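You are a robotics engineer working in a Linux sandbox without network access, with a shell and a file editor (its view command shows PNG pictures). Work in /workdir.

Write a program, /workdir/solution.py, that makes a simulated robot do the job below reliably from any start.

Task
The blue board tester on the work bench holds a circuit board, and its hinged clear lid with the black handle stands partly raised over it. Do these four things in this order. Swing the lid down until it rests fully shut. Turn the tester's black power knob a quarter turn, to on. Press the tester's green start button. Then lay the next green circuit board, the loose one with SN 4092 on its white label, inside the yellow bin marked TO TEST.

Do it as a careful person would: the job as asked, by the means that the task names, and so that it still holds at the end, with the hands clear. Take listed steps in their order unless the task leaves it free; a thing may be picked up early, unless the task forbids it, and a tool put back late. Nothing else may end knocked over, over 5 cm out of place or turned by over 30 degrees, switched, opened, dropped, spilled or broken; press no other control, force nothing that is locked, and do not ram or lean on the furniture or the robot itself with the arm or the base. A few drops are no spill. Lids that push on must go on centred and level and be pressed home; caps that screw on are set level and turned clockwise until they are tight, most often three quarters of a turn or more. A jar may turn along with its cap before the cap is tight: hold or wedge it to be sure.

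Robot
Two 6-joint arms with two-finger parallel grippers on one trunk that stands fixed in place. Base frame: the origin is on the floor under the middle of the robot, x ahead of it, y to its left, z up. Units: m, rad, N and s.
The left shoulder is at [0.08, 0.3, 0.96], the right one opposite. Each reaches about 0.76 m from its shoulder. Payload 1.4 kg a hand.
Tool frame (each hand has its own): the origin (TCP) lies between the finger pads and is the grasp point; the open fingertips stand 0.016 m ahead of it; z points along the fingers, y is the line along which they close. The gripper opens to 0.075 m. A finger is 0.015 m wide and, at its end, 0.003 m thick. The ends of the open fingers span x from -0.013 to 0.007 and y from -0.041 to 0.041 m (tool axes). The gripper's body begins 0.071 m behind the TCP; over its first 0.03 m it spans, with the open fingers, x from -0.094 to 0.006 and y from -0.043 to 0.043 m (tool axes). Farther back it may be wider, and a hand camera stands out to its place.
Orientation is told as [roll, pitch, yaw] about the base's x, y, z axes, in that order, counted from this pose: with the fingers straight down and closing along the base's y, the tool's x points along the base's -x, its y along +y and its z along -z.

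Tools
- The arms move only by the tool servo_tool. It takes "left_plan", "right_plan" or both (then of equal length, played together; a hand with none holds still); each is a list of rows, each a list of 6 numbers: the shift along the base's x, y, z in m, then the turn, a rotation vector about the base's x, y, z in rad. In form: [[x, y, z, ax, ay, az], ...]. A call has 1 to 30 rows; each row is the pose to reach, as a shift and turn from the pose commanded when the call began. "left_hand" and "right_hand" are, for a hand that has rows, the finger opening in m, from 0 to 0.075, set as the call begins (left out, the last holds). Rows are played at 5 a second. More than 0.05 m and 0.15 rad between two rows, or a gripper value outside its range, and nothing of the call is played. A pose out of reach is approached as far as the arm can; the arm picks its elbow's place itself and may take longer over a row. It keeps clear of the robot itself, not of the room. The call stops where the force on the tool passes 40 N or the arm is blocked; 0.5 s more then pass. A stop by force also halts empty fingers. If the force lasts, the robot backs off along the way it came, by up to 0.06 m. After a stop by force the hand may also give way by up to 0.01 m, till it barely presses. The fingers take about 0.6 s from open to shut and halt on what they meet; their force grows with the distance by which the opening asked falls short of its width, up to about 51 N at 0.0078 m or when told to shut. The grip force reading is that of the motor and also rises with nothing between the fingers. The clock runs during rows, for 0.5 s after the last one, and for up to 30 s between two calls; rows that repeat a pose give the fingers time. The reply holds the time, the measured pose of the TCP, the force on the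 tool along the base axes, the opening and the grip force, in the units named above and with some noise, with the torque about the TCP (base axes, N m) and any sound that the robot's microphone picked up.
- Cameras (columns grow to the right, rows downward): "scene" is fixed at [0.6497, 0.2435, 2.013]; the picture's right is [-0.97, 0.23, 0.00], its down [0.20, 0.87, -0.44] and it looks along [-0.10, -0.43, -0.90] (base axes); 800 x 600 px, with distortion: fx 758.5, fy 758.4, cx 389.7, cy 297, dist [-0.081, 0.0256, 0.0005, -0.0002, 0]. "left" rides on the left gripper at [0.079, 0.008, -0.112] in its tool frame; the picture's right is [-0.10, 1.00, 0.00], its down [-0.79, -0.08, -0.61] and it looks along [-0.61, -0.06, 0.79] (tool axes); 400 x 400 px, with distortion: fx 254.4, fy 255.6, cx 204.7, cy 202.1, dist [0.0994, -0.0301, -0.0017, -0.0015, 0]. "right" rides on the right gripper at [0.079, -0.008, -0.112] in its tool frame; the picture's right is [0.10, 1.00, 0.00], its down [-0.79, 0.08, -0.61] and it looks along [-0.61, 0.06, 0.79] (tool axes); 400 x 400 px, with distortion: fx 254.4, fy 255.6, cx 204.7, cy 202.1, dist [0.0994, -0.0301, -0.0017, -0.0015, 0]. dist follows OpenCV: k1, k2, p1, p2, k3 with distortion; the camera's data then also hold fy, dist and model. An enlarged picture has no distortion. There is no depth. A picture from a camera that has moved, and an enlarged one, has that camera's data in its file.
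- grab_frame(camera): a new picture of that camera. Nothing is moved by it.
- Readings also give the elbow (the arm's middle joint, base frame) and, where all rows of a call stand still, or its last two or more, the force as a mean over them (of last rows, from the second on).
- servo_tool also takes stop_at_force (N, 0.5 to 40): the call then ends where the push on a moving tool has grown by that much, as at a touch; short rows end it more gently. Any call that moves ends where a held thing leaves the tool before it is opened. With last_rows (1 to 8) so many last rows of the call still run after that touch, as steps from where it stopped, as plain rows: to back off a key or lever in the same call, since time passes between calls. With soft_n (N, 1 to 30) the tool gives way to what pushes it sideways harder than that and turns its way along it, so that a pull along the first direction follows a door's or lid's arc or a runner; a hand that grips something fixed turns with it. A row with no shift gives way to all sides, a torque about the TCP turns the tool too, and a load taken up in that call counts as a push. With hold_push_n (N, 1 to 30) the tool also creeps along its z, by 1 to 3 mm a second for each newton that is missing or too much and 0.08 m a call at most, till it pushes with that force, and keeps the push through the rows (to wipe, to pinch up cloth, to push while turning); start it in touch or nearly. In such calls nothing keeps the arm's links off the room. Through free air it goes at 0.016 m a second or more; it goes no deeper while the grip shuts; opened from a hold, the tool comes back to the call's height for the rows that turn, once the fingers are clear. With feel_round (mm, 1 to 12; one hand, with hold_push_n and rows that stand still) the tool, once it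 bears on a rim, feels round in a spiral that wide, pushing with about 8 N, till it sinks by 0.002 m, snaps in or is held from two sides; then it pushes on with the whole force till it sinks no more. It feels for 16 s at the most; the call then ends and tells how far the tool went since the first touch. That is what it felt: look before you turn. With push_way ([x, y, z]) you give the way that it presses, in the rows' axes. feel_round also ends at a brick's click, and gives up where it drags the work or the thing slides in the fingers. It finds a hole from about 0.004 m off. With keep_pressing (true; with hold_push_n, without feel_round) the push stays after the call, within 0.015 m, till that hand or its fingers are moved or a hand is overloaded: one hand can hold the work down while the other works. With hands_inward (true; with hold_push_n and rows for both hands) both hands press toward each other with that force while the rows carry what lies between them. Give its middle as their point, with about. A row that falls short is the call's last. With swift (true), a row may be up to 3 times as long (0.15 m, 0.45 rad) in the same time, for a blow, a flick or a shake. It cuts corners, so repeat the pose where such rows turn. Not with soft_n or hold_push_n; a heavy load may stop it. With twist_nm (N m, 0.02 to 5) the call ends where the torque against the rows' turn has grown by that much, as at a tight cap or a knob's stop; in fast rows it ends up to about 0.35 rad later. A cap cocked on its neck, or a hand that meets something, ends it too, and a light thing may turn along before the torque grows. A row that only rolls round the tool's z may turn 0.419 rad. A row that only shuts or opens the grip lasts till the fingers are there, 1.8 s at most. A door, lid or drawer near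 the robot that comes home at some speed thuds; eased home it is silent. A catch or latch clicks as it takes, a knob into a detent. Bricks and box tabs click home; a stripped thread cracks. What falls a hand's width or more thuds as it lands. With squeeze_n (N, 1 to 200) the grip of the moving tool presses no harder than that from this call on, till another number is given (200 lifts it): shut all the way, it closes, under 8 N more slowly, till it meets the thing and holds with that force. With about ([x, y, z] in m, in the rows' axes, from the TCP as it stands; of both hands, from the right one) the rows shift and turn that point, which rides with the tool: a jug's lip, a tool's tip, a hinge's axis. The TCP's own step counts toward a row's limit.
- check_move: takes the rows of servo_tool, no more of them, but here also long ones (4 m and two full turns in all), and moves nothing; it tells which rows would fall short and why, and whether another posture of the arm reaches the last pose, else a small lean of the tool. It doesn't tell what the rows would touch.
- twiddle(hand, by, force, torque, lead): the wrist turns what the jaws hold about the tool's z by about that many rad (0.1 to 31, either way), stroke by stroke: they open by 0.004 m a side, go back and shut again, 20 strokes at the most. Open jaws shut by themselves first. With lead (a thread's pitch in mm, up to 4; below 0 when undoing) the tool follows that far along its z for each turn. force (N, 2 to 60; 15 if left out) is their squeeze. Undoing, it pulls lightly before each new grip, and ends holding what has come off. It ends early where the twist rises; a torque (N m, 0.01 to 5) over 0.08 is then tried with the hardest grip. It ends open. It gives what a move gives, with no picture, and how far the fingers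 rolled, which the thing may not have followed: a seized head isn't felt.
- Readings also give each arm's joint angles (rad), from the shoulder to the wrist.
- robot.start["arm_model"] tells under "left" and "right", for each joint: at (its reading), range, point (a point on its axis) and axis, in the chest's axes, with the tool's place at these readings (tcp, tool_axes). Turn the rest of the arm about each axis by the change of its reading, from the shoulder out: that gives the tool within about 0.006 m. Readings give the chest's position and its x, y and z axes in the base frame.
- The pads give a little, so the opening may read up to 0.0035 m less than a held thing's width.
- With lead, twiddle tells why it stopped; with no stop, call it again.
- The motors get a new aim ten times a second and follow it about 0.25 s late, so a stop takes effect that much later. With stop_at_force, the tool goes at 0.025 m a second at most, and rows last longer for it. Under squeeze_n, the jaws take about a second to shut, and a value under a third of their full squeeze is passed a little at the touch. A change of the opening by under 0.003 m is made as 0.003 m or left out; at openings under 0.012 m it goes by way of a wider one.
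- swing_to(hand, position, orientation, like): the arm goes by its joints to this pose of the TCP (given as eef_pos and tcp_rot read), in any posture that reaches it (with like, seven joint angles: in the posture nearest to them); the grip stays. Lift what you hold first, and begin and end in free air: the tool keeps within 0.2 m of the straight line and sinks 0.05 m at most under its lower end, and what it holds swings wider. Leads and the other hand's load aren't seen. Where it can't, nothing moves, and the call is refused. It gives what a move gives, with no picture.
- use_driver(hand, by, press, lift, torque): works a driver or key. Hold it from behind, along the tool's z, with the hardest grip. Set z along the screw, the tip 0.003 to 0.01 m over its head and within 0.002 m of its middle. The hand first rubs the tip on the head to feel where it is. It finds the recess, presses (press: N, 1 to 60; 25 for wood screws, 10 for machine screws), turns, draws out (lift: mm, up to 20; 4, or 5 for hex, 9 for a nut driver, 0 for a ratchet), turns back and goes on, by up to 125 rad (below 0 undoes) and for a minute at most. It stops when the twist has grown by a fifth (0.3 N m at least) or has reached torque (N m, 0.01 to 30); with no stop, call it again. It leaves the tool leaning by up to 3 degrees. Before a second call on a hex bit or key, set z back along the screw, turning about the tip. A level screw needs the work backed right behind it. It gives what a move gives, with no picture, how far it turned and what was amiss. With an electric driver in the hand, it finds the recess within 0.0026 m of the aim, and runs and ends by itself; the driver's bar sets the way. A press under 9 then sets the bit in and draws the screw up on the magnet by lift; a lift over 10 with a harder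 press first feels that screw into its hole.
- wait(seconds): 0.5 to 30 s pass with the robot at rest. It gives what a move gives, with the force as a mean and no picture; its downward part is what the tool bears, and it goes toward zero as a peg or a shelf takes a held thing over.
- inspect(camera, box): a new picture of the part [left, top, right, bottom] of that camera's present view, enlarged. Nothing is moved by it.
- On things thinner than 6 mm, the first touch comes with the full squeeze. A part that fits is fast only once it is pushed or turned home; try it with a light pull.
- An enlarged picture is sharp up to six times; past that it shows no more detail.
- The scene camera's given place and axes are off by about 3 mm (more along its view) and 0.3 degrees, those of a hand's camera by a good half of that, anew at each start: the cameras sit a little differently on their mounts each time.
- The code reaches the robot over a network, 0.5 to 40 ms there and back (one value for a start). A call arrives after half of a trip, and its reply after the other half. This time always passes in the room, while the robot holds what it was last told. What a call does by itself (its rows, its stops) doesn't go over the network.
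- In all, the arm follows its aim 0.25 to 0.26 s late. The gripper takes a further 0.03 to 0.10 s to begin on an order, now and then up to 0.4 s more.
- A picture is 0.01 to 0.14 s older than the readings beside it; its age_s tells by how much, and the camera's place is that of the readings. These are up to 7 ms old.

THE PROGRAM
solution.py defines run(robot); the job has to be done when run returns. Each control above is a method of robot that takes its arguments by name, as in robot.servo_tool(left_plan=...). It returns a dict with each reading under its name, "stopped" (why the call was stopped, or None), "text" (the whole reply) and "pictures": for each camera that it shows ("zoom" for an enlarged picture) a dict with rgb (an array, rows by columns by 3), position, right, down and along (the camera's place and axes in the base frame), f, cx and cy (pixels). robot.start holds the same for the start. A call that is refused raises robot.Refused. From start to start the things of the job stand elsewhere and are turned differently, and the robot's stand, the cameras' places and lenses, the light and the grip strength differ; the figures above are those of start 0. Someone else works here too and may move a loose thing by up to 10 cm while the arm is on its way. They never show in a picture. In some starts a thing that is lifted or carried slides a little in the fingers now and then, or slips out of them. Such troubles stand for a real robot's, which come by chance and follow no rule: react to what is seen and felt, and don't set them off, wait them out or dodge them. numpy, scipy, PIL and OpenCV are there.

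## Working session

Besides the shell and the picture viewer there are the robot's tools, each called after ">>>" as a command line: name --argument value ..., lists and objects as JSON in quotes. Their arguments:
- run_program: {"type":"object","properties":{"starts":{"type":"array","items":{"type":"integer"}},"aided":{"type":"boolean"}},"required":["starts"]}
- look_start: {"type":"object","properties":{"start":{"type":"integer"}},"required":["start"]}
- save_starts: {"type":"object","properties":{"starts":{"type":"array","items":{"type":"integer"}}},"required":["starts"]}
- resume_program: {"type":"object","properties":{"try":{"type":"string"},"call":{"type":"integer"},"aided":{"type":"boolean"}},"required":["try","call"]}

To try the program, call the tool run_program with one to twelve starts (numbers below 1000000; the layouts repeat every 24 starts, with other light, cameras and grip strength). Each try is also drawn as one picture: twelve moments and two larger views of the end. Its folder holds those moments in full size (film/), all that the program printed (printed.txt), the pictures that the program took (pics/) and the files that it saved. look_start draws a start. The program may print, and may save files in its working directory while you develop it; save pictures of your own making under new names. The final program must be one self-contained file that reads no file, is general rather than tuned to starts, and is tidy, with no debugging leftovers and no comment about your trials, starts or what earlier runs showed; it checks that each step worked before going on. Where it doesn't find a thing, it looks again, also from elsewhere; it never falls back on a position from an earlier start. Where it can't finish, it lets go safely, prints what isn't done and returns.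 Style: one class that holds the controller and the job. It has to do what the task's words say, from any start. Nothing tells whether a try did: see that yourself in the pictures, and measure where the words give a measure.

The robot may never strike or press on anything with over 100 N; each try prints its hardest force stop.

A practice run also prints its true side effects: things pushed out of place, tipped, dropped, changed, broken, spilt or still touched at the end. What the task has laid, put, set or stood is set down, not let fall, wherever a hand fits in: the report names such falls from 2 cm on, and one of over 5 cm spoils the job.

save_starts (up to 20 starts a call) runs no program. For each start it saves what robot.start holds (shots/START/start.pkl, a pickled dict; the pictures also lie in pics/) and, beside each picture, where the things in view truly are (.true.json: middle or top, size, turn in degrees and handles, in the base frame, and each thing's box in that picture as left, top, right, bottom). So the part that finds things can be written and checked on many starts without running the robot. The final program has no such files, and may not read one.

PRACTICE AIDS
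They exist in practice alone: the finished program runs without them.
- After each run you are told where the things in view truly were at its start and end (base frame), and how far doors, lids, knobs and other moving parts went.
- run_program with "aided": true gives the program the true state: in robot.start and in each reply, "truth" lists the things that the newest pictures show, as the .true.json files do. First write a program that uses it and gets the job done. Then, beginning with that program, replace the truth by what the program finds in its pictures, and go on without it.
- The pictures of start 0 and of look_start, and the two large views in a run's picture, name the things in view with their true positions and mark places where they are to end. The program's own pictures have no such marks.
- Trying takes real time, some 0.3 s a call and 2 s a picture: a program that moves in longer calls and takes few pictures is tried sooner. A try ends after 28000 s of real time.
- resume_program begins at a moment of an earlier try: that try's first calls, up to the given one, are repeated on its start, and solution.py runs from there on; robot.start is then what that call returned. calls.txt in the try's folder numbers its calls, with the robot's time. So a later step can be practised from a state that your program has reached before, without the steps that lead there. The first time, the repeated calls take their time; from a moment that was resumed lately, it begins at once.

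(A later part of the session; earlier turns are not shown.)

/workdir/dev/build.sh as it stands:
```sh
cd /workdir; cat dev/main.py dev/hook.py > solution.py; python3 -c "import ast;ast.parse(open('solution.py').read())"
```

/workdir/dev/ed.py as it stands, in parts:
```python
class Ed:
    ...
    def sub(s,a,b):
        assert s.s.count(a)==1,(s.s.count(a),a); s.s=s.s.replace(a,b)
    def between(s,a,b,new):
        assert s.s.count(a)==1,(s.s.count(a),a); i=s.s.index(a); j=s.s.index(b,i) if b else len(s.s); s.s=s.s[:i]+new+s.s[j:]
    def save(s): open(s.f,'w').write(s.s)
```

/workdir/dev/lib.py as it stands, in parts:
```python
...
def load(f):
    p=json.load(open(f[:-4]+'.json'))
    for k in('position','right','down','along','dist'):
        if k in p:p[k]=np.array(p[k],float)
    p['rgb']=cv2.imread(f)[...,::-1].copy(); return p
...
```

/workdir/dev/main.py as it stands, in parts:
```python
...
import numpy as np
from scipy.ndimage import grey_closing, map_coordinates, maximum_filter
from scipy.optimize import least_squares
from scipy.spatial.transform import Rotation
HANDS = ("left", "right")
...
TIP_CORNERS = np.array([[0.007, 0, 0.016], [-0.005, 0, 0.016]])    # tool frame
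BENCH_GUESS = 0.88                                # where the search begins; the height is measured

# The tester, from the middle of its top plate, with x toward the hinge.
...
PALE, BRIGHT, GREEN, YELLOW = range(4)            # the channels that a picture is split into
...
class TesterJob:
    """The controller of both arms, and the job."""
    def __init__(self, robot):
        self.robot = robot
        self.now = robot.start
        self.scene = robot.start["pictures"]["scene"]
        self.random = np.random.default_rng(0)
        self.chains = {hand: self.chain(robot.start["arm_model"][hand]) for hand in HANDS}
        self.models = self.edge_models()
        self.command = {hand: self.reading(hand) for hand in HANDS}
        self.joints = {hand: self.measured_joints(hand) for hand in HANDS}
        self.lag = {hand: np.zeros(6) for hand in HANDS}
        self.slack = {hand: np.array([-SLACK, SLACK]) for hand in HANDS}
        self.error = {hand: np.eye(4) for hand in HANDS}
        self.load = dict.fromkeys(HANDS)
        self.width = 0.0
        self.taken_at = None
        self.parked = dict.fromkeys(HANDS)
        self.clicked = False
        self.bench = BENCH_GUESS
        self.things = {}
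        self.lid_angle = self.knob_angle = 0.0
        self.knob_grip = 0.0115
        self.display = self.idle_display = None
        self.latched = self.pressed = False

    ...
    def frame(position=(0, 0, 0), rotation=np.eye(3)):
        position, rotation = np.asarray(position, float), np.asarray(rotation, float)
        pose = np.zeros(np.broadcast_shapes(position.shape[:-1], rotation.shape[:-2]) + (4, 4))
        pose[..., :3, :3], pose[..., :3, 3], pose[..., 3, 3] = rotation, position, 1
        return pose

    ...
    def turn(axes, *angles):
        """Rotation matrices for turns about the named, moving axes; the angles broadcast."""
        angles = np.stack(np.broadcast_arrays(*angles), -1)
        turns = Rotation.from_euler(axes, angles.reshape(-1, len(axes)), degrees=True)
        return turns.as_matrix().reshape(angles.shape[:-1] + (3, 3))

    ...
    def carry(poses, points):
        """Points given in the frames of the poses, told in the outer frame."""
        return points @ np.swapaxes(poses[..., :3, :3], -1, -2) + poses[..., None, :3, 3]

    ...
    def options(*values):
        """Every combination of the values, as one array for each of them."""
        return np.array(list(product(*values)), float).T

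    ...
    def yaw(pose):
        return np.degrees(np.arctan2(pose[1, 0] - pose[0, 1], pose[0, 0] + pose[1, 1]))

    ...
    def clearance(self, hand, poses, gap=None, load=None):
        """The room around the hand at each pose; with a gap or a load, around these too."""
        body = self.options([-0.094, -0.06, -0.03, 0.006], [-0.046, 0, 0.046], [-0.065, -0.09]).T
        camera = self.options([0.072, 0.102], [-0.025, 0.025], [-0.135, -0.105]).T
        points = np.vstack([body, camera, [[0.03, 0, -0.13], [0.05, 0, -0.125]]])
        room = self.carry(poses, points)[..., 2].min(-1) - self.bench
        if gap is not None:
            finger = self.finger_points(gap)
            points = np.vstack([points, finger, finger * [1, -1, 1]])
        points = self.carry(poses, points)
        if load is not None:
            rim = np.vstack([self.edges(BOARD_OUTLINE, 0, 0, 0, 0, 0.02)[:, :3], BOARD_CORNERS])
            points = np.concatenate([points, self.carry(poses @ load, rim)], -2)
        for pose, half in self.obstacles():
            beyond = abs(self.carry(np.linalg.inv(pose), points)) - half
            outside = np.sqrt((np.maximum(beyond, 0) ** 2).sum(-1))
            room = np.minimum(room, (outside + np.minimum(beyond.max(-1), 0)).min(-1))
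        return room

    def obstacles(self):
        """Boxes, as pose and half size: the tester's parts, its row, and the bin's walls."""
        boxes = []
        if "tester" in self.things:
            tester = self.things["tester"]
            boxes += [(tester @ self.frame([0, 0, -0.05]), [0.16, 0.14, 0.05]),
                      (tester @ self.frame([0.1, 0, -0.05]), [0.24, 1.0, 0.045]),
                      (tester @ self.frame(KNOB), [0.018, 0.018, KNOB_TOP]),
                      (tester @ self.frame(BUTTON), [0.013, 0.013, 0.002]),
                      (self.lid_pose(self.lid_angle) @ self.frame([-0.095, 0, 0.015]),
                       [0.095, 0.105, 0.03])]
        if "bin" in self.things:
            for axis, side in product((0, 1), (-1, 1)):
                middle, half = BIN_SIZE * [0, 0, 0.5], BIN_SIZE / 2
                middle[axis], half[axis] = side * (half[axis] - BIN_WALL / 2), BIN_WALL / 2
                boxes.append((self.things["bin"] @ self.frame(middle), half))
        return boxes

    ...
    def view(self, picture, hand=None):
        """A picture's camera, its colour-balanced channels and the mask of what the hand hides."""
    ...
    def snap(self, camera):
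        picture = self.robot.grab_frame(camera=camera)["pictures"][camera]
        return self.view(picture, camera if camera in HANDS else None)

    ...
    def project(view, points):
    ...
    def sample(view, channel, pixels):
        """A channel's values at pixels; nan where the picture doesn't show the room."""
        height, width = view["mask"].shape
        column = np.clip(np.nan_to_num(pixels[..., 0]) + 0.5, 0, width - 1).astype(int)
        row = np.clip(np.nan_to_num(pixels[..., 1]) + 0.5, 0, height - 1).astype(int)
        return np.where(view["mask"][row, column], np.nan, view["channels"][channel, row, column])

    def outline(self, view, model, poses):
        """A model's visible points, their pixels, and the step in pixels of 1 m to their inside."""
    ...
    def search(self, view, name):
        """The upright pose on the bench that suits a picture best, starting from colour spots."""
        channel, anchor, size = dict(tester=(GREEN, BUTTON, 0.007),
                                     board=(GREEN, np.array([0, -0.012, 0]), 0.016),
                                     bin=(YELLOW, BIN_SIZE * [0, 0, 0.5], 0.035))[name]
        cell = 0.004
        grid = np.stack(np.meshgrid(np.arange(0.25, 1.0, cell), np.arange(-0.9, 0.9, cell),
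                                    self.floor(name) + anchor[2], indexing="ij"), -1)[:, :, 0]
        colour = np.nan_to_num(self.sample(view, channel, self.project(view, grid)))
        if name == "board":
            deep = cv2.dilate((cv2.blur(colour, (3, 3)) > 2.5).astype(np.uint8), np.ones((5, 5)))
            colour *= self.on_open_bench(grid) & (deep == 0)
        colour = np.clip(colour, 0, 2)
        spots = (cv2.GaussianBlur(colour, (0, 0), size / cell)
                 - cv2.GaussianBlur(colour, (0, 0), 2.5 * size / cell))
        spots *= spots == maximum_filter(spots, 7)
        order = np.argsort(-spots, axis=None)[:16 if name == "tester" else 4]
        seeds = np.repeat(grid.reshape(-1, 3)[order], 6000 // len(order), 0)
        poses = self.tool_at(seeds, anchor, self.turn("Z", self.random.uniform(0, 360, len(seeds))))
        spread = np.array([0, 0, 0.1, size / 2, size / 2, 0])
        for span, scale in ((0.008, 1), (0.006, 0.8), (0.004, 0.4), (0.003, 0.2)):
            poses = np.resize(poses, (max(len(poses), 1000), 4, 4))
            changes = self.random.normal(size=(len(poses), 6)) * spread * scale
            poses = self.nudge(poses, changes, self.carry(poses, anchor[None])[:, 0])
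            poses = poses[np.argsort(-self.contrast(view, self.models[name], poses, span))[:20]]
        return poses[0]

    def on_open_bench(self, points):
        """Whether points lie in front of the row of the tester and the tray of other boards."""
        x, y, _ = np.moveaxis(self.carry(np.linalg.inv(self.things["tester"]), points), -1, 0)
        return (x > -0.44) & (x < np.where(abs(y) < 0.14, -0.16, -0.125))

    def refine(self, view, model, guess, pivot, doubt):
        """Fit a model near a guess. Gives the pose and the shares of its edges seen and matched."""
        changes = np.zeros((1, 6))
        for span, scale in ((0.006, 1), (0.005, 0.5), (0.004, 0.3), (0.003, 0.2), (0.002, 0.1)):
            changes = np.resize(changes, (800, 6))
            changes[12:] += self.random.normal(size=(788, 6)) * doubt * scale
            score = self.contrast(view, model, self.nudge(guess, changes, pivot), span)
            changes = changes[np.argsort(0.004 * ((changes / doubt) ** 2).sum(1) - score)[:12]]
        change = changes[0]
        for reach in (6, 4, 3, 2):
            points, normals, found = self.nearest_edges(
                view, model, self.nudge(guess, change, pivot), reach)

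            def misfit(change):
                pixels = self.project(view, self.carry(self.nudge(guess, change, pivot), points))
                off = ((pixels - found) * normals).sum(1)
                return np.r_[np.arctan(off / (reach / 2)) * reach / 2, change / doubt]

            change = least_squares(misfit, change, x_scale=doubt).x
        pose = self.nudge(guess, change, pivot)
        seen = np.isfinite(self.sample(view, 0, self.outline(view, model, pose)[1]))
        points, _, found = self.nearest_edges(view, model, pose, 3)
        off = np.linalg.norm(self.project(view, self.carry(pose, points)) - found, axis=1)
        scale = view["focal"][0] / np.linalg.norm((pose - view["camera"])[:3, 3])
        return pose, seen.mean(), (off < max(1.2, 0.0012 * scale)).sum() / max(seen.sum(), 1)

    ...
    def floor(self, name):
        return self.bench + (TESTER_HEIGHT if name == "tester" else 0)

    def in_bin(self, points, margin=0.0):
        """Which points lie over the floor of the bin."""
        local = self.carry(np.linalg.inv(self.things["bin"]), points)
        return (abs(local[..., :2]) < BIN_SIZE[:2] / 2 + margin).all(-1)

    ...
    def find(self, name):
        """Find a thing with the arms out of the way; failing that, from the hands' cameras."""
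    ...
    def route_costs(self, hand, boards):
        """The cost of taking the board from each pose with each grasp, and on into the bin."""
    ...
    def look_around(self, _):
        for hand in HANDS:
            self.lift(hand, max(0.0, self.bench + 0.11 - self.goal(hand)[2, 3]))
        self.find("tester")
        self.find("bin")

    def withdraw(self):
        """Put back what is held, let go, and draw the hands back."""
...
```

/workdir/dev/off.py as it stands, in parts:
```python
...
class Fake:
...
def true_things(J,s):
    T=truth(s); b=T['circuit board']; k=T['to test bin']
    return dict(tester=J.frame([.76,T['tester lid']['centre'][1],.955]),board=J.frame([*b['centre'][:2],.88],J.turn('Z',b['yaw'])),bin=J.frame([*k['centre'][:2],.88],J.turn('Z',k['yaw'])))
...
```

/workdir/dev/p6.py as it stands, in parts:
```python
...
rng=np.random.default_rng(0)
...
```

```bash
cd /workdir; ls runs/026_start269081/pics | head -50 | tr '\n' ' '; cat dev/lib.py | head -40; grep -n "grab_frame" runs/026_start269081/calls.txt | cut -c1-120 | head -30
```

```text
000_left.json 000_left.png 000_right.json 000_right.png 000_scene.json 000_scene.png 009_scene.json 009_scene.png 010_zoom.json 010_zoom.png 011_scene.json 011_scene.png 012_zoom.json 012_zoom.png 013_zoom.json 013_zoom.png 016_right.json 016_right.png 017_right.json 017_right.png 018_zoom.json 018_zoom.png 029_right.json 029_right.png 030_right.json 030_right.png 031_zoom.json 031_zoom.png 032_zoom.json 032_zoom.png 037_right.json 037_right.png 041_right.json 041_right.png 056_right.json 056_right.png 057_zoom.json 057_zoom.png 058_zoom.json 058_zoom.png 063_right.json 063_right.png 067_right.json 067_right.png 076_right.json 076_right.png 077_zoom.json 077_zoom.png 081_scene.json 081_scene.png import json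,pickle,numpy as np,cv2,glob,os
np.set_printoptions(precision=4,suppress=True,linewidth=170)
def load(f):
    p=json.load(open(f[:-4]+'.json'))
    for k in('position','right','down','along','dist'):
        if k in p:p[k]=np.array(p[k],float)
    p['rgb']=cv2.imread(f)[...,::-1].copy(); return p
def proj(p,X):
    d=np.asarray(X,float)-p['position']; z=d@p['along']; x=d@p['right']/z; y=d@p['down']/z
    if 'dist' in p:
        k1,k2,p1,p2,k3=p['dist']; r=x*x+y*y; g=1+k1*r+k2*r*r
        x,y=x*g+2*p1*x*y+p2*(r+2*x*x), y*g+p1*(r+2*y*y)+2*p2*x*y
    return np.stack([p['cx']+p['f']*x,p['cy']+p.get('fy',p['f'])*y],-1)
def truth(s):
    T={}
    for t in json.load(open(f'/workdir/shots/{s%24}/pics/000_scene.true.json'))['things']:
        if t['name']=='circuit board' and t['centre'][2]>0.9: continue
        T[t['name']]=t
    return T
def ortho(p,o,eu,ev,ur,vr,res,grid=None):
    u=np.arange(ur[0],ur[1],res); v=np.arange(vr[0],vr[1],res)
    X=np.array(o)+u[None,:,None]*np.array(eu)+v[:,None,None]*np.array(ev)
    m=proj(p,X).astype(np.float32)
    im=cv2.remap(p['rgb'][...,::-1].copy(),m[...,0],m[...,1],cv2.INTER_CUBIC)
    return draw_grid(im,ur,vr,res,grid) if grid else im
def draw_grid(im,ur,vr,res,grid):
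    ov=im.copy()
    for g in np.arange(np.ceil(ur[0]/grid),ur[1]/grid)*grid:
        x=int(round((g-ur[0])/res)); cv2.line(ov,(x,0),(x,im.shape[0]),(0,0,255),1); cv2.putText(im,'%d'%round(g*1e3),(x+1,10),0,.35,(255,0,255),1);cv2.putText(ov,'%d'%round(g*1e3),(x+1,10),0,.35,(255,0,255),1)
    for g in np.arange(np.ceil(vr[0]/grid),vr[1]/grid)*grid:
        y=int(round((g-vr[0])/res)); cv2.line(ov,(0,y),(im.shape[1],y),(0,0,255),1); cv2.putText(im,'%d'%round(g*1e3),(0,y-1),0,.35,(255,0,255),1);cv2.putText(ov,'%d'%round(g*1e3),(0,y-1),0,.35,(255,0,255),1)
    return cv2.addWeighted(im,.7,ov,.3,0)
7:7 13.6 s grab_frame
9:9 14.3 s grab_frame
13:13 19.3 s grab_frame
14:14 19.5 s grab_frame
23:23 41.0 s grab_frame
24:24 41.2 s grab_frame
30:30 48.5 s grab_frame
33:33 52.2 s grab_frame
44:44 79.6 s grab_frame
50:50 88.0 s grab_frame
53:53 91.6 s grab_frame
60:60 104.9 s grab_frame
64:64 110.6 s grab_frame
66:66 110.9 s grab_frame
71:71 122.0 s grab_frame
74:74 125.9 s grab_frame
80:80 139.1 s grab_frame
82:82 139.4 s grab_frame
84:84 139.9 s grab_frame
86:86 140.2 s grab_frame
88:88 140.8 s grab_frame
90:90 141.1 s grab_frame
92:92 141.6 s grab_frame
94:94 141.9 s grab_frame
96:96 142.4 s grab_frame
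98:98 142.7 s grab_frame
100:100 143.2 s grab_frame
102:102 143.5 s grab_frame
```

```bash
cd /workdir; cat > dev/bare.py <<'E'
from off import *
import glob,re,os
def cases(pat):
    for d in sorted(glob.glob(pat)):
        n=int(d.split('start')[-1]); fs=sorted(glob.glob(d+'/pics/*_scene.png'))
        if len(fs)<4: continue
        yield n,d,fs
def setup(n,f):
    J=TesterJob(Fake(n)); J.things=true_things(J,n); p=load(f); return J,p
if __name__=='__main__':
    ims=[]
    for n,d,fs in list(cases('/workdir/runs/026_start*'))[:8]+list(cases('/workdir/runs/020_start5532'))+list(cases('/workdir/runs/024_start53668')):
        J,p=setup(n,fs[3]); v=J.view(p); ty=J.things['tester'][1,3]
        g=np.stack(np.meshgrid(np.arange(.3,.9,.005),np.arange(-.7,.7,.005),.88,indexing='ij'),-1)[:,:,0]
        m=J.project(v,g).astype(np.float32); im=cv2.remap(p['rgb'][...,::-1].copy(),m[...,0],m[...,1],cv2.INTER_LINEAR)
        ims.append(cv2.resize(im,None,fx=2,fy=2))
    cv2.imwrite('/tmp/o.png',np.vstack([np.hstack(ims[i:i+2]) for i in range(0,10,2)]))
E
cd dev; python3 bare.py
```

```text
Traceback (most recent call last):
  File "/workdir/dev/bare.py", line 17, in <module>
    cv2.imwrite('/tmp/o.png',np.vstack([np.hstack(ims[i:i+2]) for i in range(0,10,2)]))
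                                        ~~~~~~~~~^^^^^^^^^^^^
ValueError: need at least one array to concatenate
```

View /tmp/o.png

```text
The path /tmp/o.png does not exist. Please provide a valid path.
```

```bash
cd /workdir; for d in runs/026_start* runs/020_start5532 runs/024_start53668; do echo $d $(ls $d/pics | grep scene.png); done | cut -c1-150
```

```text
runs/026_start260000 000_scene.png 009_scene.png 011_scene.png 080_scene.png 082_scene.png 102_scene.png 104_scene.png 121_scene.png 133_scene.png 135
runs/026_start261009 000_scene.png 009_scene.png 011_scene.png 082_scene.png 084_scene.png 102_scene.png 113_scene.png 115_scene.png
runs/026_start262018 000_scene.png 009_scene.png 011_scene.png 081_scene.png 083_scene.png 103_scene.png 116_scene.png 118_scene.png
runs/026_start263027 000_scene.png 009_scene.png 011_scene.png 086_scene.png 088_scene.png 106_scene.png 119_scene.png 121_scene.png
runs/026_start264036 000_scene.png 009_scene.png 011_scene.png 082_scene.png 084_scene.png 105_scene.png 118_scene.png 120_scene.png
runs/026_start265045 000_scene.png 009_scene.png 011_scene.png 084_scene.png 086_scene.png 103_scene.png 114_scene.png 116_scene.png
runs/026_start266054 000_scene.png 009_scene.png 011_scene.png 079_scene.png 081_scene.png 098_scene.png 110_scene.png 112_scene.png
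runs/026_start267063 000_scene.png 009_scene.png 011_scene.png 083_scene.png 085_scene.png 105_scene.png 117_scene.png 119_scene.png
runs/026_start268072 000_scene.png 009_scene.png 011_scene.png 083_scene.png 085_scene.png 103_scene.png 114_scene.png 116_scene.png
runs/026_start269081 000_scene.png 009_scene.png 011_scene.png 081_scene.png 083_scene.png 100_scene.png 102_scene.png 104_scene.png 106_scene.png 108
runs/026_start270090 000_scene.png 009_scene.png 011_scene.png 080_scene.png 082_scene.png 102_scene.png 115_scene.png 117_scene.png
runs/026_start271099 000_scene.png 009_scene.png 011_scene.png 087_scene.png 089_scene.png 106_scene.png 117_scene.png 119_scene.png
runs/020_start5532 000_scene.png 009_scene.png 011_scene.png
runs/024_start53668 000_scene.png 009_scene.png 011_scene.png
```

```bash
cd /workdir/dev; sed -i 's/if len(fs)<4: continue/if len(fs)<3: continue/; s/setup(n,fs\[3\])/setup(n,fs[min(3,len(fs)-1)])/' bare.py; python3 bare.py
```

```text
(no output)
```

View /tmp/o.png

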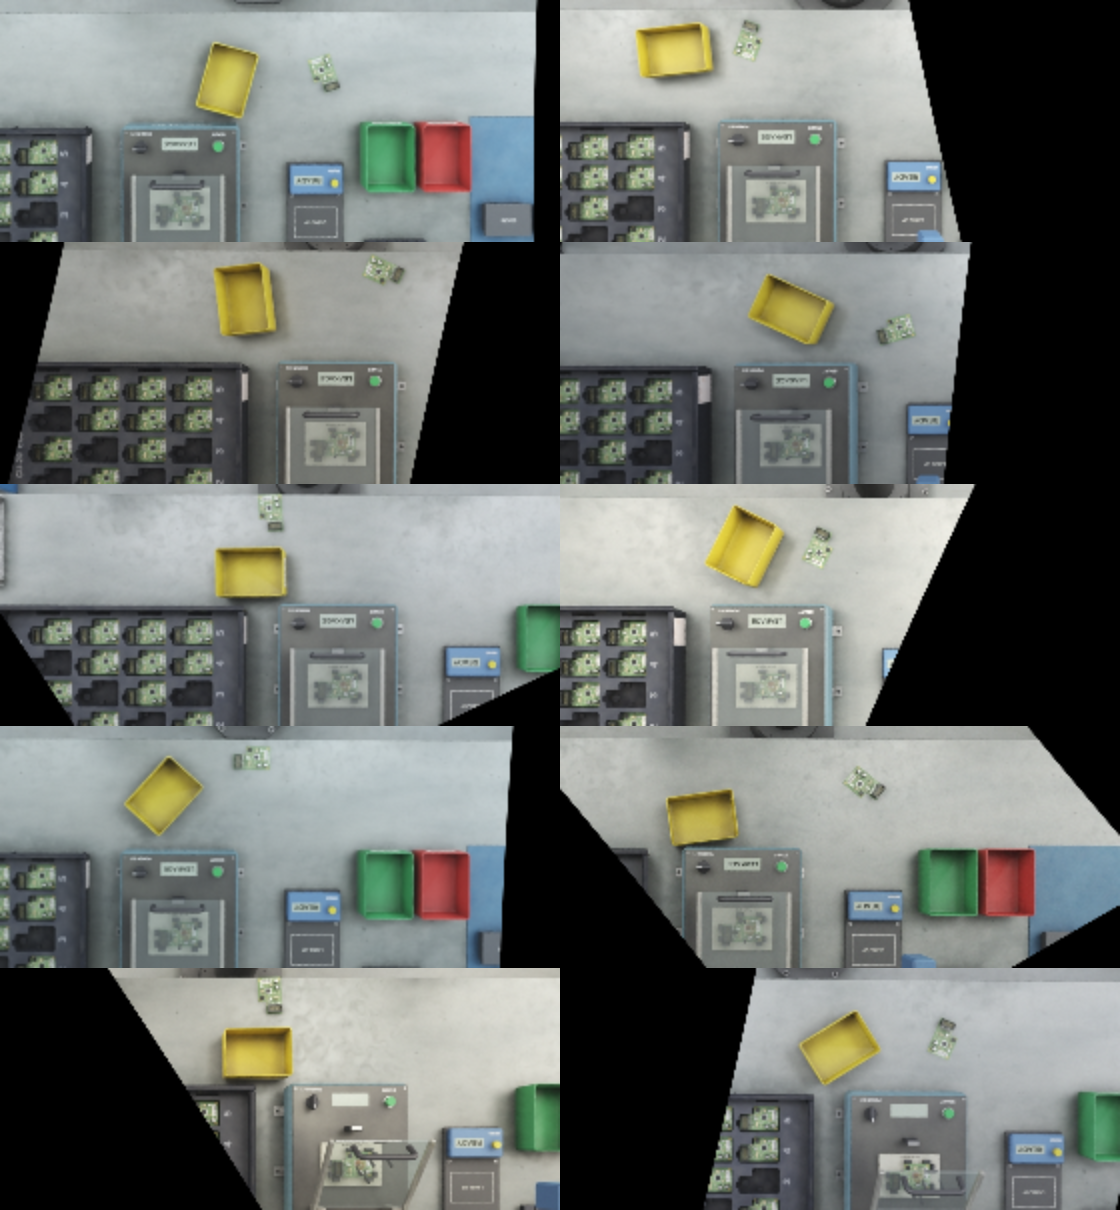

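```bash
cd /workdir/dev; cat ed.py; cat > b2.py <<'E'
from bare import *
ims=[]
C=list(cases('/workdir/runs/026_start*'))[:6]+list(cases('/workdir/runs/026_start269081'))+list(cases('/workdir/runs/020_start5532'))+list(cases('/workdir/runs/024_start53668'))+list(cases('/workdir/runs/026_start271099'))
for n,d,fs in C:
    J,p=setup(n,fs[min(5 if n==269081 else 3,len(fs)-1)]); v=J.view(p)
    g=np.stack(np.meshgrid(np.arange(.3,.9,.005),np.arange(-.7,.7,.005),.88,indexing='ij'),-1)[:,:,0]
    m=J.project(v,g); im=cv2.remap(p['rgb'][...,::-1].copy(),*np.moveaxis(m.astype(np.float32),-1,0),cv2.INTER_LINEAR)
    pale,bright=(J.sample(v,c,m) for c in(PALE,BRIGHT))
    ref=np.nanmedian(bright[J.on_open_bench(g)])
    bare=(np.minimum(pale,bright)>.62*ref)&(abs(pale-bright)<.15*ref)
    im[~bare]=im[~bare]*[.5,.5,.5]+[0,0,120]
    ims.append(im)
cv2.imwrite('/tmp/o.png',cv2.resize(np.vstack([np.hstack(ims[i:i+2]) for i in range(0,10,2)]),None,fx=1.5,fy=1.5))
E
python3 b2.py
```

```text
class Ed:
    def __init__(s,f='/workdir/dev/main.py'): s.f=f; s.s=open(f).read()
    def sub(s,a,b):
        assert s.s.count(a)==1,(s.s.count(a),a); s.s=s.s.replace(a,b)
    def between(s,a,b,new):
        assert s.s.count(a)==1,(s.s.count(a),a); i=s.s.index(a); j=s.s.index(b,i) if b else len(s.s); s.s=s.s[:i]+new+s.s[j:]
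    def save(s): open(s.f,'w').write(s.s)
```

View /tmp/o.png

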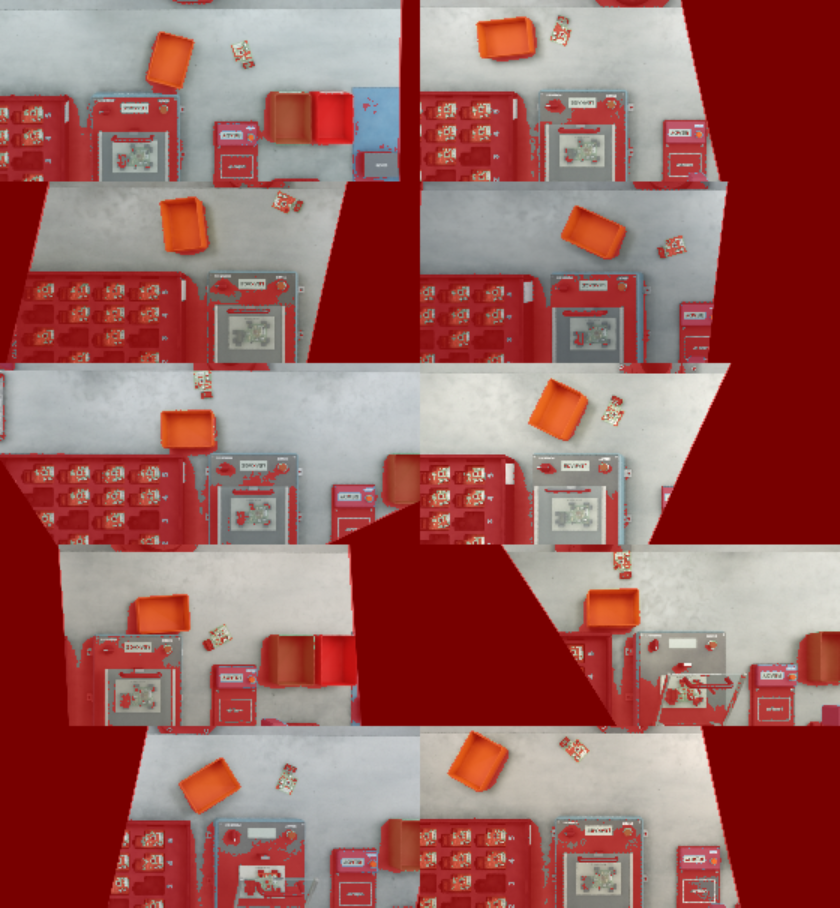

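```bash
cd /workdir/dev; cat > e30.py <<'E'
from ed import Ed
e=Ed()
e.sub("from scipy.ndimage import grey_closing, map_coordinates, maximum_filter\n",
      "from scipy.ndimage import distance_transform_edt, grey_closing, label, map_coordinates\nfrom scipy.ndimage import maximum_filter\n")
e.sub("""BENCH_GUESS = 0.88                                # where the search begins; the height is measured
""","""
# The bench, as a grid of places in the base frame. The tester stands in a row with other things.
CELL = 0.004
GRID = np.moveaxis(np.mgrid[0.25:1.0:CELL, -0.9:0.9:CELL, :1], 0, -1)[:, :, 0]
BENCH_GUESS = 0.88                                # where the search begins; the height is measured
ROW_HEIGHT = 0.07
""")
e.sub("""        self.things = {}
""","""        self.things = {}
        self.row_map = np.ones(GRID.shape[:2])
""")
e.sub("""        for pose, half in self.obstacles():
            beyond = abs(self.carry(np.linalg.inv(pose), points)) - half
            outside""","""        row = np.stack([self.room_to_row(points), points[..., 2] - self.bench - ROW_HEIGHT], -1)
        boxes = [abs(self.carry(np.linalg.inv(pose), points)) - half
                 for pose, half in self.obstacles()]
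        for beyond in [row] + boxes:
            outside""")
e.sub("""    def obstacles(self):
        \"\"\"Boxes, as pose and half size: the tester's parts, its row, and the bin's walls.\"\"\"""",
"""    def room_to_row(self, points):
        \"\"\"How far points lie beside the things in the tester's row; below zero over them.\"\"\"
        cells = np.moveaxis((points - GRID[0, 0])[..., :2] / CELL, -1, 0)
        return map_coordinates(self.row_map, cells, order=1, mode="nearest")

    def obstacles(self):
        \"\"\"Boxes, as pose and half size: the tester's parts and the bin's walls.\"\"\"""")
e.sub("""                      (tester @ self.frame([0.1, 0, -0.05]), [0.24, 1.0, 0.045]),
""","")
e.sub("""        cell = 0.004
        grid = np.stack(np.meshgrid(np.arange(0.25, 1.0, cell), np.arange(-0.9, 0.9, cell),
                                    self.floor(name) + anchor[2], indexing="ij"), -1)[:, :, 0]
""","""        grid = GRID + [0, 0, self.floor(name) + anchor[2]]
""")
e.sub("""size / cell)
                 - cv2.GaussianBlur(colour, (0, 0), 2.5 * size / cell))""","""size / CELL)
                 - cv2.GaussianBlur(colour, (0, 0), 2.5 * size / CELL))""")
e.between("    def on_open_bench(self, points):","    def refine(",'''    def survey(self):
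        """Map the tester's row: all but the bays in which the scene camera shows bare bench."""
        view, grid = self.snap("scene"), GRID + [0, 0, self.bench]
        x, y, _ = np.moveaxis(self.carry(np.linalg.inv(self.things["tester"]), grid), -1, 0)
        pixels = self.project(view, grid)
        pale, bright = (self.sample(view, channel, pixels) for channel in (PALE, BRIGHT))
        grey = np.nanmedian(bright[(x > -0.4) & (x < -0.16)])
        bare = (np.minimum(pale, bright) > 0.62 * grey) & (abs(pale - bright) < 0.15 * grey)
        patches, _ = label((x > -0.155) & (~bare | (abs(y) < 0.14)))
        large = np.bincount(patches.ravel())[patches] * CELL ** 2 > 0.006      # not a loose board
        row = np.logical_or.accumulate((patches > 0) & large | (x > 0))
        self.row_map = CELL * (distance_transform_edt(~row) - distance_transform_edt(row))

    def on_open_bench(self, points):
        """Whether points lie on the bench outside the tester and the tray of other boards."""
        x = self.carry(np.linalg.inv(self.things["tester"]), points)[..., 0]
        return (x > -0.44) & (self.room_to_row(points) > 0)

''')
e.sub("""        self.find("tester")
        self.find("bin")
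""","""        self.find("tester")
        self.survey()
        self.find("bin")
""")
e.save()
E
python3 e30.py; cat > b3.py <<'E'
from bare import *
def prep(n,f):
    J,p=setup(n,f); J.snap=lambda c:J.view(p); J.survey(); return J,p
if __name__=='__main__':
    ims=[]
    C=[c for r in('024','025','026') for c in cases(f'/workdir/runs/{r}_start*')]
    for n,d,fs in C:
        J,p=prep(n,fs[1]); v=J.view(p); g=GRID+[0,0,.88]
        im=cv2.remap(p['rgb'][...,::-1].copy(),*np.moveaxis(J.project(v,g).astype(np.float32),-1,0),cv2.INTER_LINEAR)
        k=~J.on_open_bench(g); im[k]=im[k]*.5+[0,0,120]; ims.append(im[40:150,50:400])
    cv2.imwrite('/tmp/o.png',np.vstack([np.hstack(ims[i:i+4]) for i in range(0,36,4)]))
E
python3 b3.py
```

```text
(no output)
```

View /tmp/o.png

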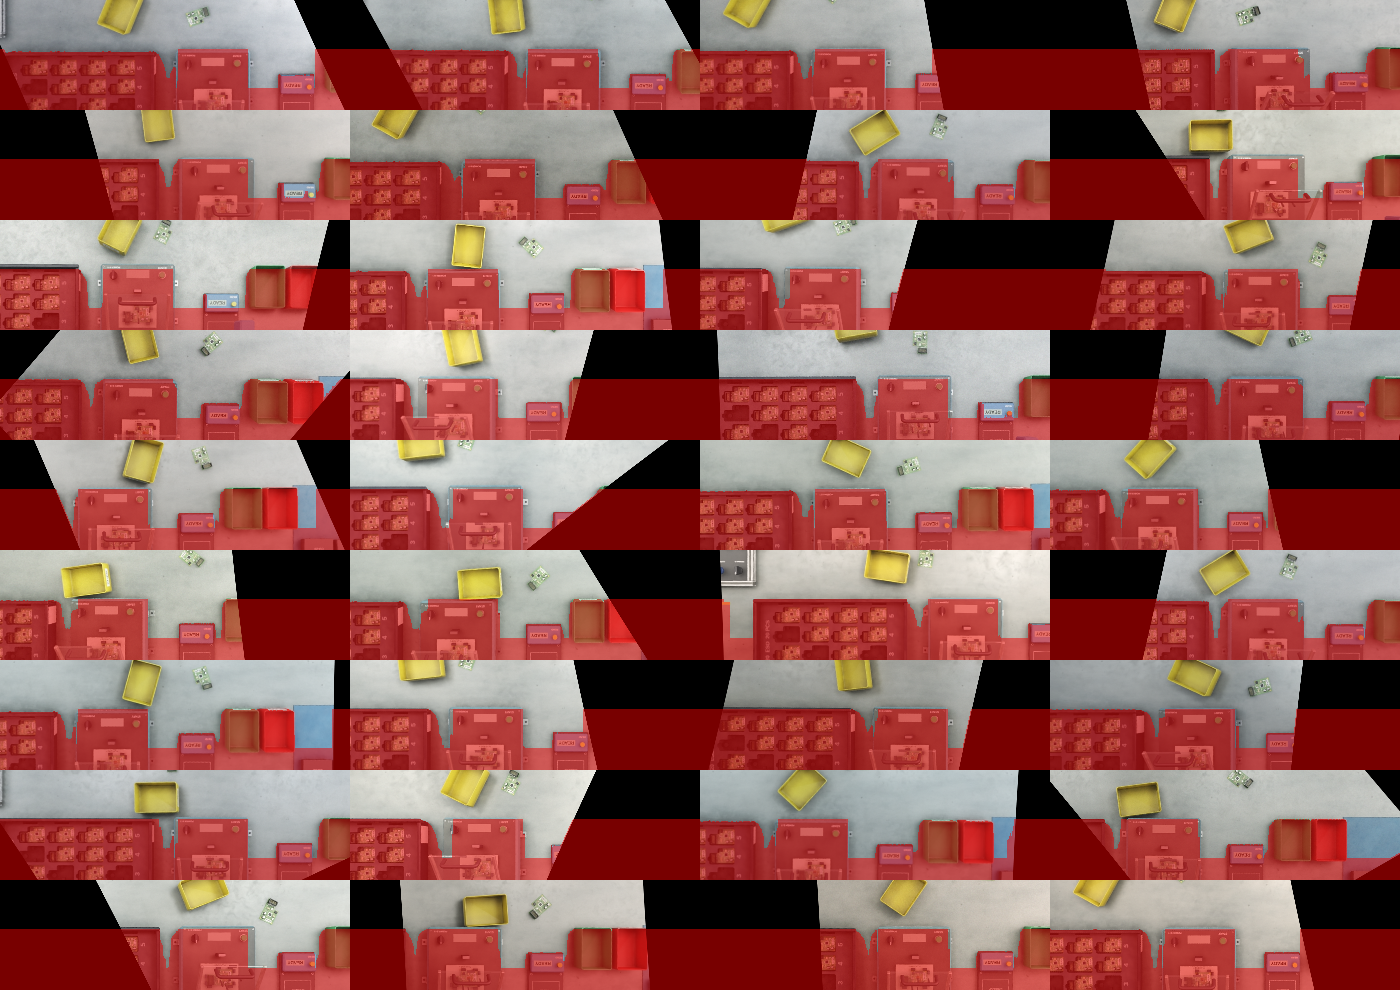

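```bash
cd /workdir/dev; python3 - <<'E'
from ed import Ed
e=Ed()
e.sub("label((x > -0.155) & (~bare | (abs(y) < 0.14)))","label((x > -0.155) & (~bare | (abs(y) < 0.14)) | (x > 0))")
e.sub("accumulate((patches > 0) & large | (x > 0))","accumulate((patches > 0) & large)")
e.save()
E
cat > b4.py <<'E'
from b3 import *
C=[c for r in('016','019','020','024','025','026') for c in cases(f'/workdir/runs/{r}_start*')]
out=[]
for n,d,fs in C:
    J,p=prep(n,fs[1]); T=J.things['tester']; ty=T[1,3]
    pts=lambda xs,ys:J.options(xs,ty+np.array(ys),[.88]).T
    r=[(J.room_to_row(P)>0.002).mean() for P in(pts([.715,.73,.75],[.28,.3,.35,.38]),pts([.615,.65,.7],[-.26,-.3,-.4,-.5]),pts([.615,.65,.7],[.46,.5,.54]))]
    B=J.things['board']; c=min(J.route_costs(h,B[None]).min() for h in HANDS)
    if max(r)>0: print(n,np.round(r,2).tolist())
    out.append((n%24,round(float(c),1)))
print(len(C),sorted(set(out)))
E
python3 b4.py; cat > p4.py <<'E'
from b3 import *
import sys
seed,N=int(sys.argv[1]),int(sys.argv[2]); rng=np.random.default_rng(seed)
C=[c for r in('024','025','026') for c in cases(f'/workdir/runs/{r}_start*')]
res=[]
def free(J,B,m):
    rim=J.carry(B,J.options(np.linspace(-.029-m,.029+m,7),np.linspace(-.046-m,.046+m,9),[0]).T); ty=J.things['tester'][1,3]
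    x,y=rim[:,0],rim[:,1]-ty
    return not(J.in_bin(rim).any() or ((x>.603)&((y<.14)|(y>.44))).any() or ((x>.705)&(y>.26)).any() or B[0,3]<.34)
for i in range(N):
    n,d,fs=C[rng.integers(len(C))]; J,p=prep(n,fs[1]); B0=J.things['board']
    while 1:
        a=rng.uniform(0,2*np.pi); B=J.frame(B0[:3,3]+rng.uniform(.05,.1)*np.array([np.cos(a),np.sin(a),0]),J.turn('Z',J.yaw(B0)+rng.uniform(-20,20)))
        if free(J,B,.005): break
    J.things['board']=B; c=min(J.route_costs(h,B[None]).min() for h in HANDS); ob=J.on_open_bench(B[None,:3,3])[0]
    vis=np.isfinite(J.sample(J.view(p),0,J.outline(J.view(p),J.models['board'],B)[1])).mean()
    gap=next((m for m in(.01,.015,.02,.03,.04) if not free(J,B,m)),.05)
    res.append((c,vis))
    if c>=20 or not ob: print(n,n%24,(B[:2,3]*1e3).round(),'%.0f'%J.yaw(B),'c %.1f'%c,ob,'vis %.2f'%vis,'gap<',gap,flush=True)
r=np.array(res); print('N',N,'>=30:',(r[:,0]>=30).sum(),'>=15:',(r[:,0]>=15).sum(),'unseen',(r[:,1]<.5).sum())
E
nproc; for s in 1 2 3 4; do OMP_NUM_THREADS=1 python3 p4.py $s 100 > /tmp/p4_$s.txt & done; wait; cat /tmp/p4_*.txt
```

```text
46 [0.75, 0.0, 0.0]
3307 [1.0, 0.0, 0.0]
31234 [0.67, 0.0, 0.0]
64885 [1.0, 0.0, 0.0]
165821 [0.67, 0.0, 0.0]
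72 [(0, 2.7), (1, 4.6), (2, 4.3), (3, 6.3), (4, 5.3), (5, 5.2), (6, 2.7), (7, 2.3), (8, 7.6), (9, 2.3), (10, 4.5), (11, 4.3), (12, 3.4), (13, 2.5), (14, 2.7), (15, 5.6), (16, 2.7), (17, 4.6), (18, 2.8), (19, 2.9), (20, 2.7), (21, 3.3), (22, 5.3), (23, 4.3)]
2
N 100 >=30: 0 >=15: 0 unseen 0
N 100 >=30: 0 >=15: 1 unseen 0
N 100 >=30: 0 >=15: 0 unseen 0
N 100 >=30: 0 >=15: 1 unseen 0
```

```bash
cd /workdir/dev; python3 - <<'E'
from ed import Ed
e=Ed()
e.between("        pale, bright = (self.sample(view, channel, pixels)","        patches, _ =",'''        light, tint = (self.sample(view, channel, pixels) for channel in (BRIGHT, YELLOW))
        bare = (light > 0.62 * np.nanmedian(light[(x > -0.4) & (x < -0.16)])) & (abs(tint) < 0.3)
''')
e.save()
E
cat > b5.py <<'E'
from b3 import *
C=[c for r in('016','019','020','024','025','026') for c in cases(f'/workdir/runs/{r}_start*')]
low=[]
for n,d,fs in C:
    J,p=prep(n,fs[1]); T=J.things['tester']; ty=T[1,3]; v=J.view(p)
    pts=lambda xs,ys:J.options(xs,ty+np.array(ys),[.88]).T
    r=[(J.room_to_row(P)>0.002).mean() for P in(pts([.715,.73,.75],[.28,.3,.35,.38]),pts([.615,.65,.7],[-.26,-.3,-.4,-.5]),pts([.615,.65,.7],[.46,.5,.54]))]
    P=pts([.61,.64,.67],[.2,.25,.3,.35]); P=P[np.isfinite(J.sample(v,0,J.project(v,P)))&np.isfinite(J.sample(v,0,J.project(v,P-[.06,0,0])))]
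    f=(J.room_to_row(P)>0).mean() if len(P) else 1
    if max(r)>0 or f<.9: print(n,np.round(r,2).tolist(),f,len(P))
E
python3 b5.py
```

```text
(no output)
```

```bash
cd /workdir/dev; python3 - <<'E'
from ed import Ed
e=Ed()
e.sub("from scipy.ndimage import distance_transform_edt, grey_closing, label, map_coordinates\nfrom scipy.ndimage import maximum_filter\n",
"from scipy.ndimage import (distance_transform_edt, grey_closing, label, map_coordinates,\n                           maximum_filter)\n")
e.save()
E
diff main_025.py main.py; awk 'length>100' main.py; cd ..; bash dev/build.sh
```

```text
12c12,13
< from scipy.ndimage import grey_closing, map_coordinates, maximum_filter
---
> from scipy.ndimage import (distance_transform_edt, grey_closing, label, map_coordinates,
>                            maximum_filter)
21a23,26
> 
> # The bench, as a grid of places in the base frame. The tester stands in a row with other things.
> CELL = 0.004
> GRID = np.moveaxis(np.mgrid[0.25:1.0:CELL, -0.9:0.9:CELL, :1], 0, -1)[:, :, 0]
22a28
> ROW_HEIGHT = 0.07
72a79
>         self.row_map = np.ones(GRID.shape[:2])
241,242c248,251
<         for pose, half in self.obstacles():
<             beyond = abs(self.carry(np.linalg.inv(pose), points)) - half
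---
>         row = np.stack([self.room_to_row(points), points[..., 2] - self.bench - ROW_HEIGHT], -1)
>         boxes = [abs(self.carry(np.linalg.inv(pose), points)) - half
>                  for pose, half in self.obstacles()]
>         for beyond in [row] + boxes:
246a256,260
>     def room_to_row(self, points):
>         """How far points lie beside the things in the tester's row; below zero over them."""
>         cells = np.moveaxis((points - GRID[0, 0])[..., :2] / CELL, -1, 0)
>         return map_coordinates(self.row_map, cells, order=1, mode="nearest")
> 
248c262
<         """Boxes, as pose and half size: the tester's parts, its row, and the bin's walls."""
---
>         """Boxes, as pose and half size: the tester's parts and the bin's walls."""
253d266
<                       (tester @ self.frame([0.1, 0, -0.05]), [0.24, 1.0, 0.045]),
539,541c552
<         cell = 0.004
<         grid = np.stack(np.meshgrid(np.arange(0.25, 1.0, cell), np.arange(-0.9, 0.9, cell),
<                                     self.floor(name) + anchor[2], indexing="ij"), -1)[:, :, 0]
---
>         grid = GRID + [0, 0, self.floor(name) + anchor[2]]
547,548c558,559
<         spots = (cv2.GaussianBlur(colour, (0, 0), size / cell)
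<                  - cv2.GaussianBlur(colour, (0, 0), 2.5 * size / cell))
---
>         spots = (cv2.GaussianBlur(colour, (0, 0), size / CELL)
>                  - cv2.GaussianBlur(colour, (0, 0), 2.5 * size / CELL))
560a572,583
>     def survey(self):
>         """Map the tester's row: all but the bays in which the scene camera shows bare bench."""
>         view, grid = self.snap("scene"), GRID + [0, 0, self.bench]
>         x, y, _ = np.moveaxis(self.carry(np.linalg.inv(self.things["tester"]), grid), -1, 0)
>         pixels = self.project(view, grid)
>         light, tint = (self.sample(view, channel, pixels) for channel in (BRIGHT, YELLOW))
>         bare = (light > 0.62 * np.nanmedian(light[(x > -0.4) & (x < -0.16)])) & (abs(tint) < 0.3)
>         patches, _ = label((x > -0.155) & (~bare | (abs(y) < 0.14)) | (x > 0))
>         large = np.bincount(patches.ravel())[patches] * CELL ** 2 > 0.006      # not a loose board
>         row = np.logical_or.accumulate((patches > 0) & large)
>         self.row_map = CELL * (distance_transform_edt(~row) - distance_transform_edt(row))
> 
562,564c585,587
<         """Whether points lie in front of the row of the tester and the tray of other boards."""
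<         x, y, _ = np.moveaxis(self.carry(np.linalg.inv(self.things["tester"]), points), -1, 0)
<         return (x > -0.44) & (x < np.where(abs(y) < 0.14, -0.16, -0.125))
---
>         """Whether points lie on the bench outside the tester and the tray of other boards."""
>         x = self.carry(np.linalg.inv(self.things["tester"]), points)[..., 0]
>         return (x > -0.44) & (self.room_to_row(points) > 0)
1035a1059
>         self.survey()
```

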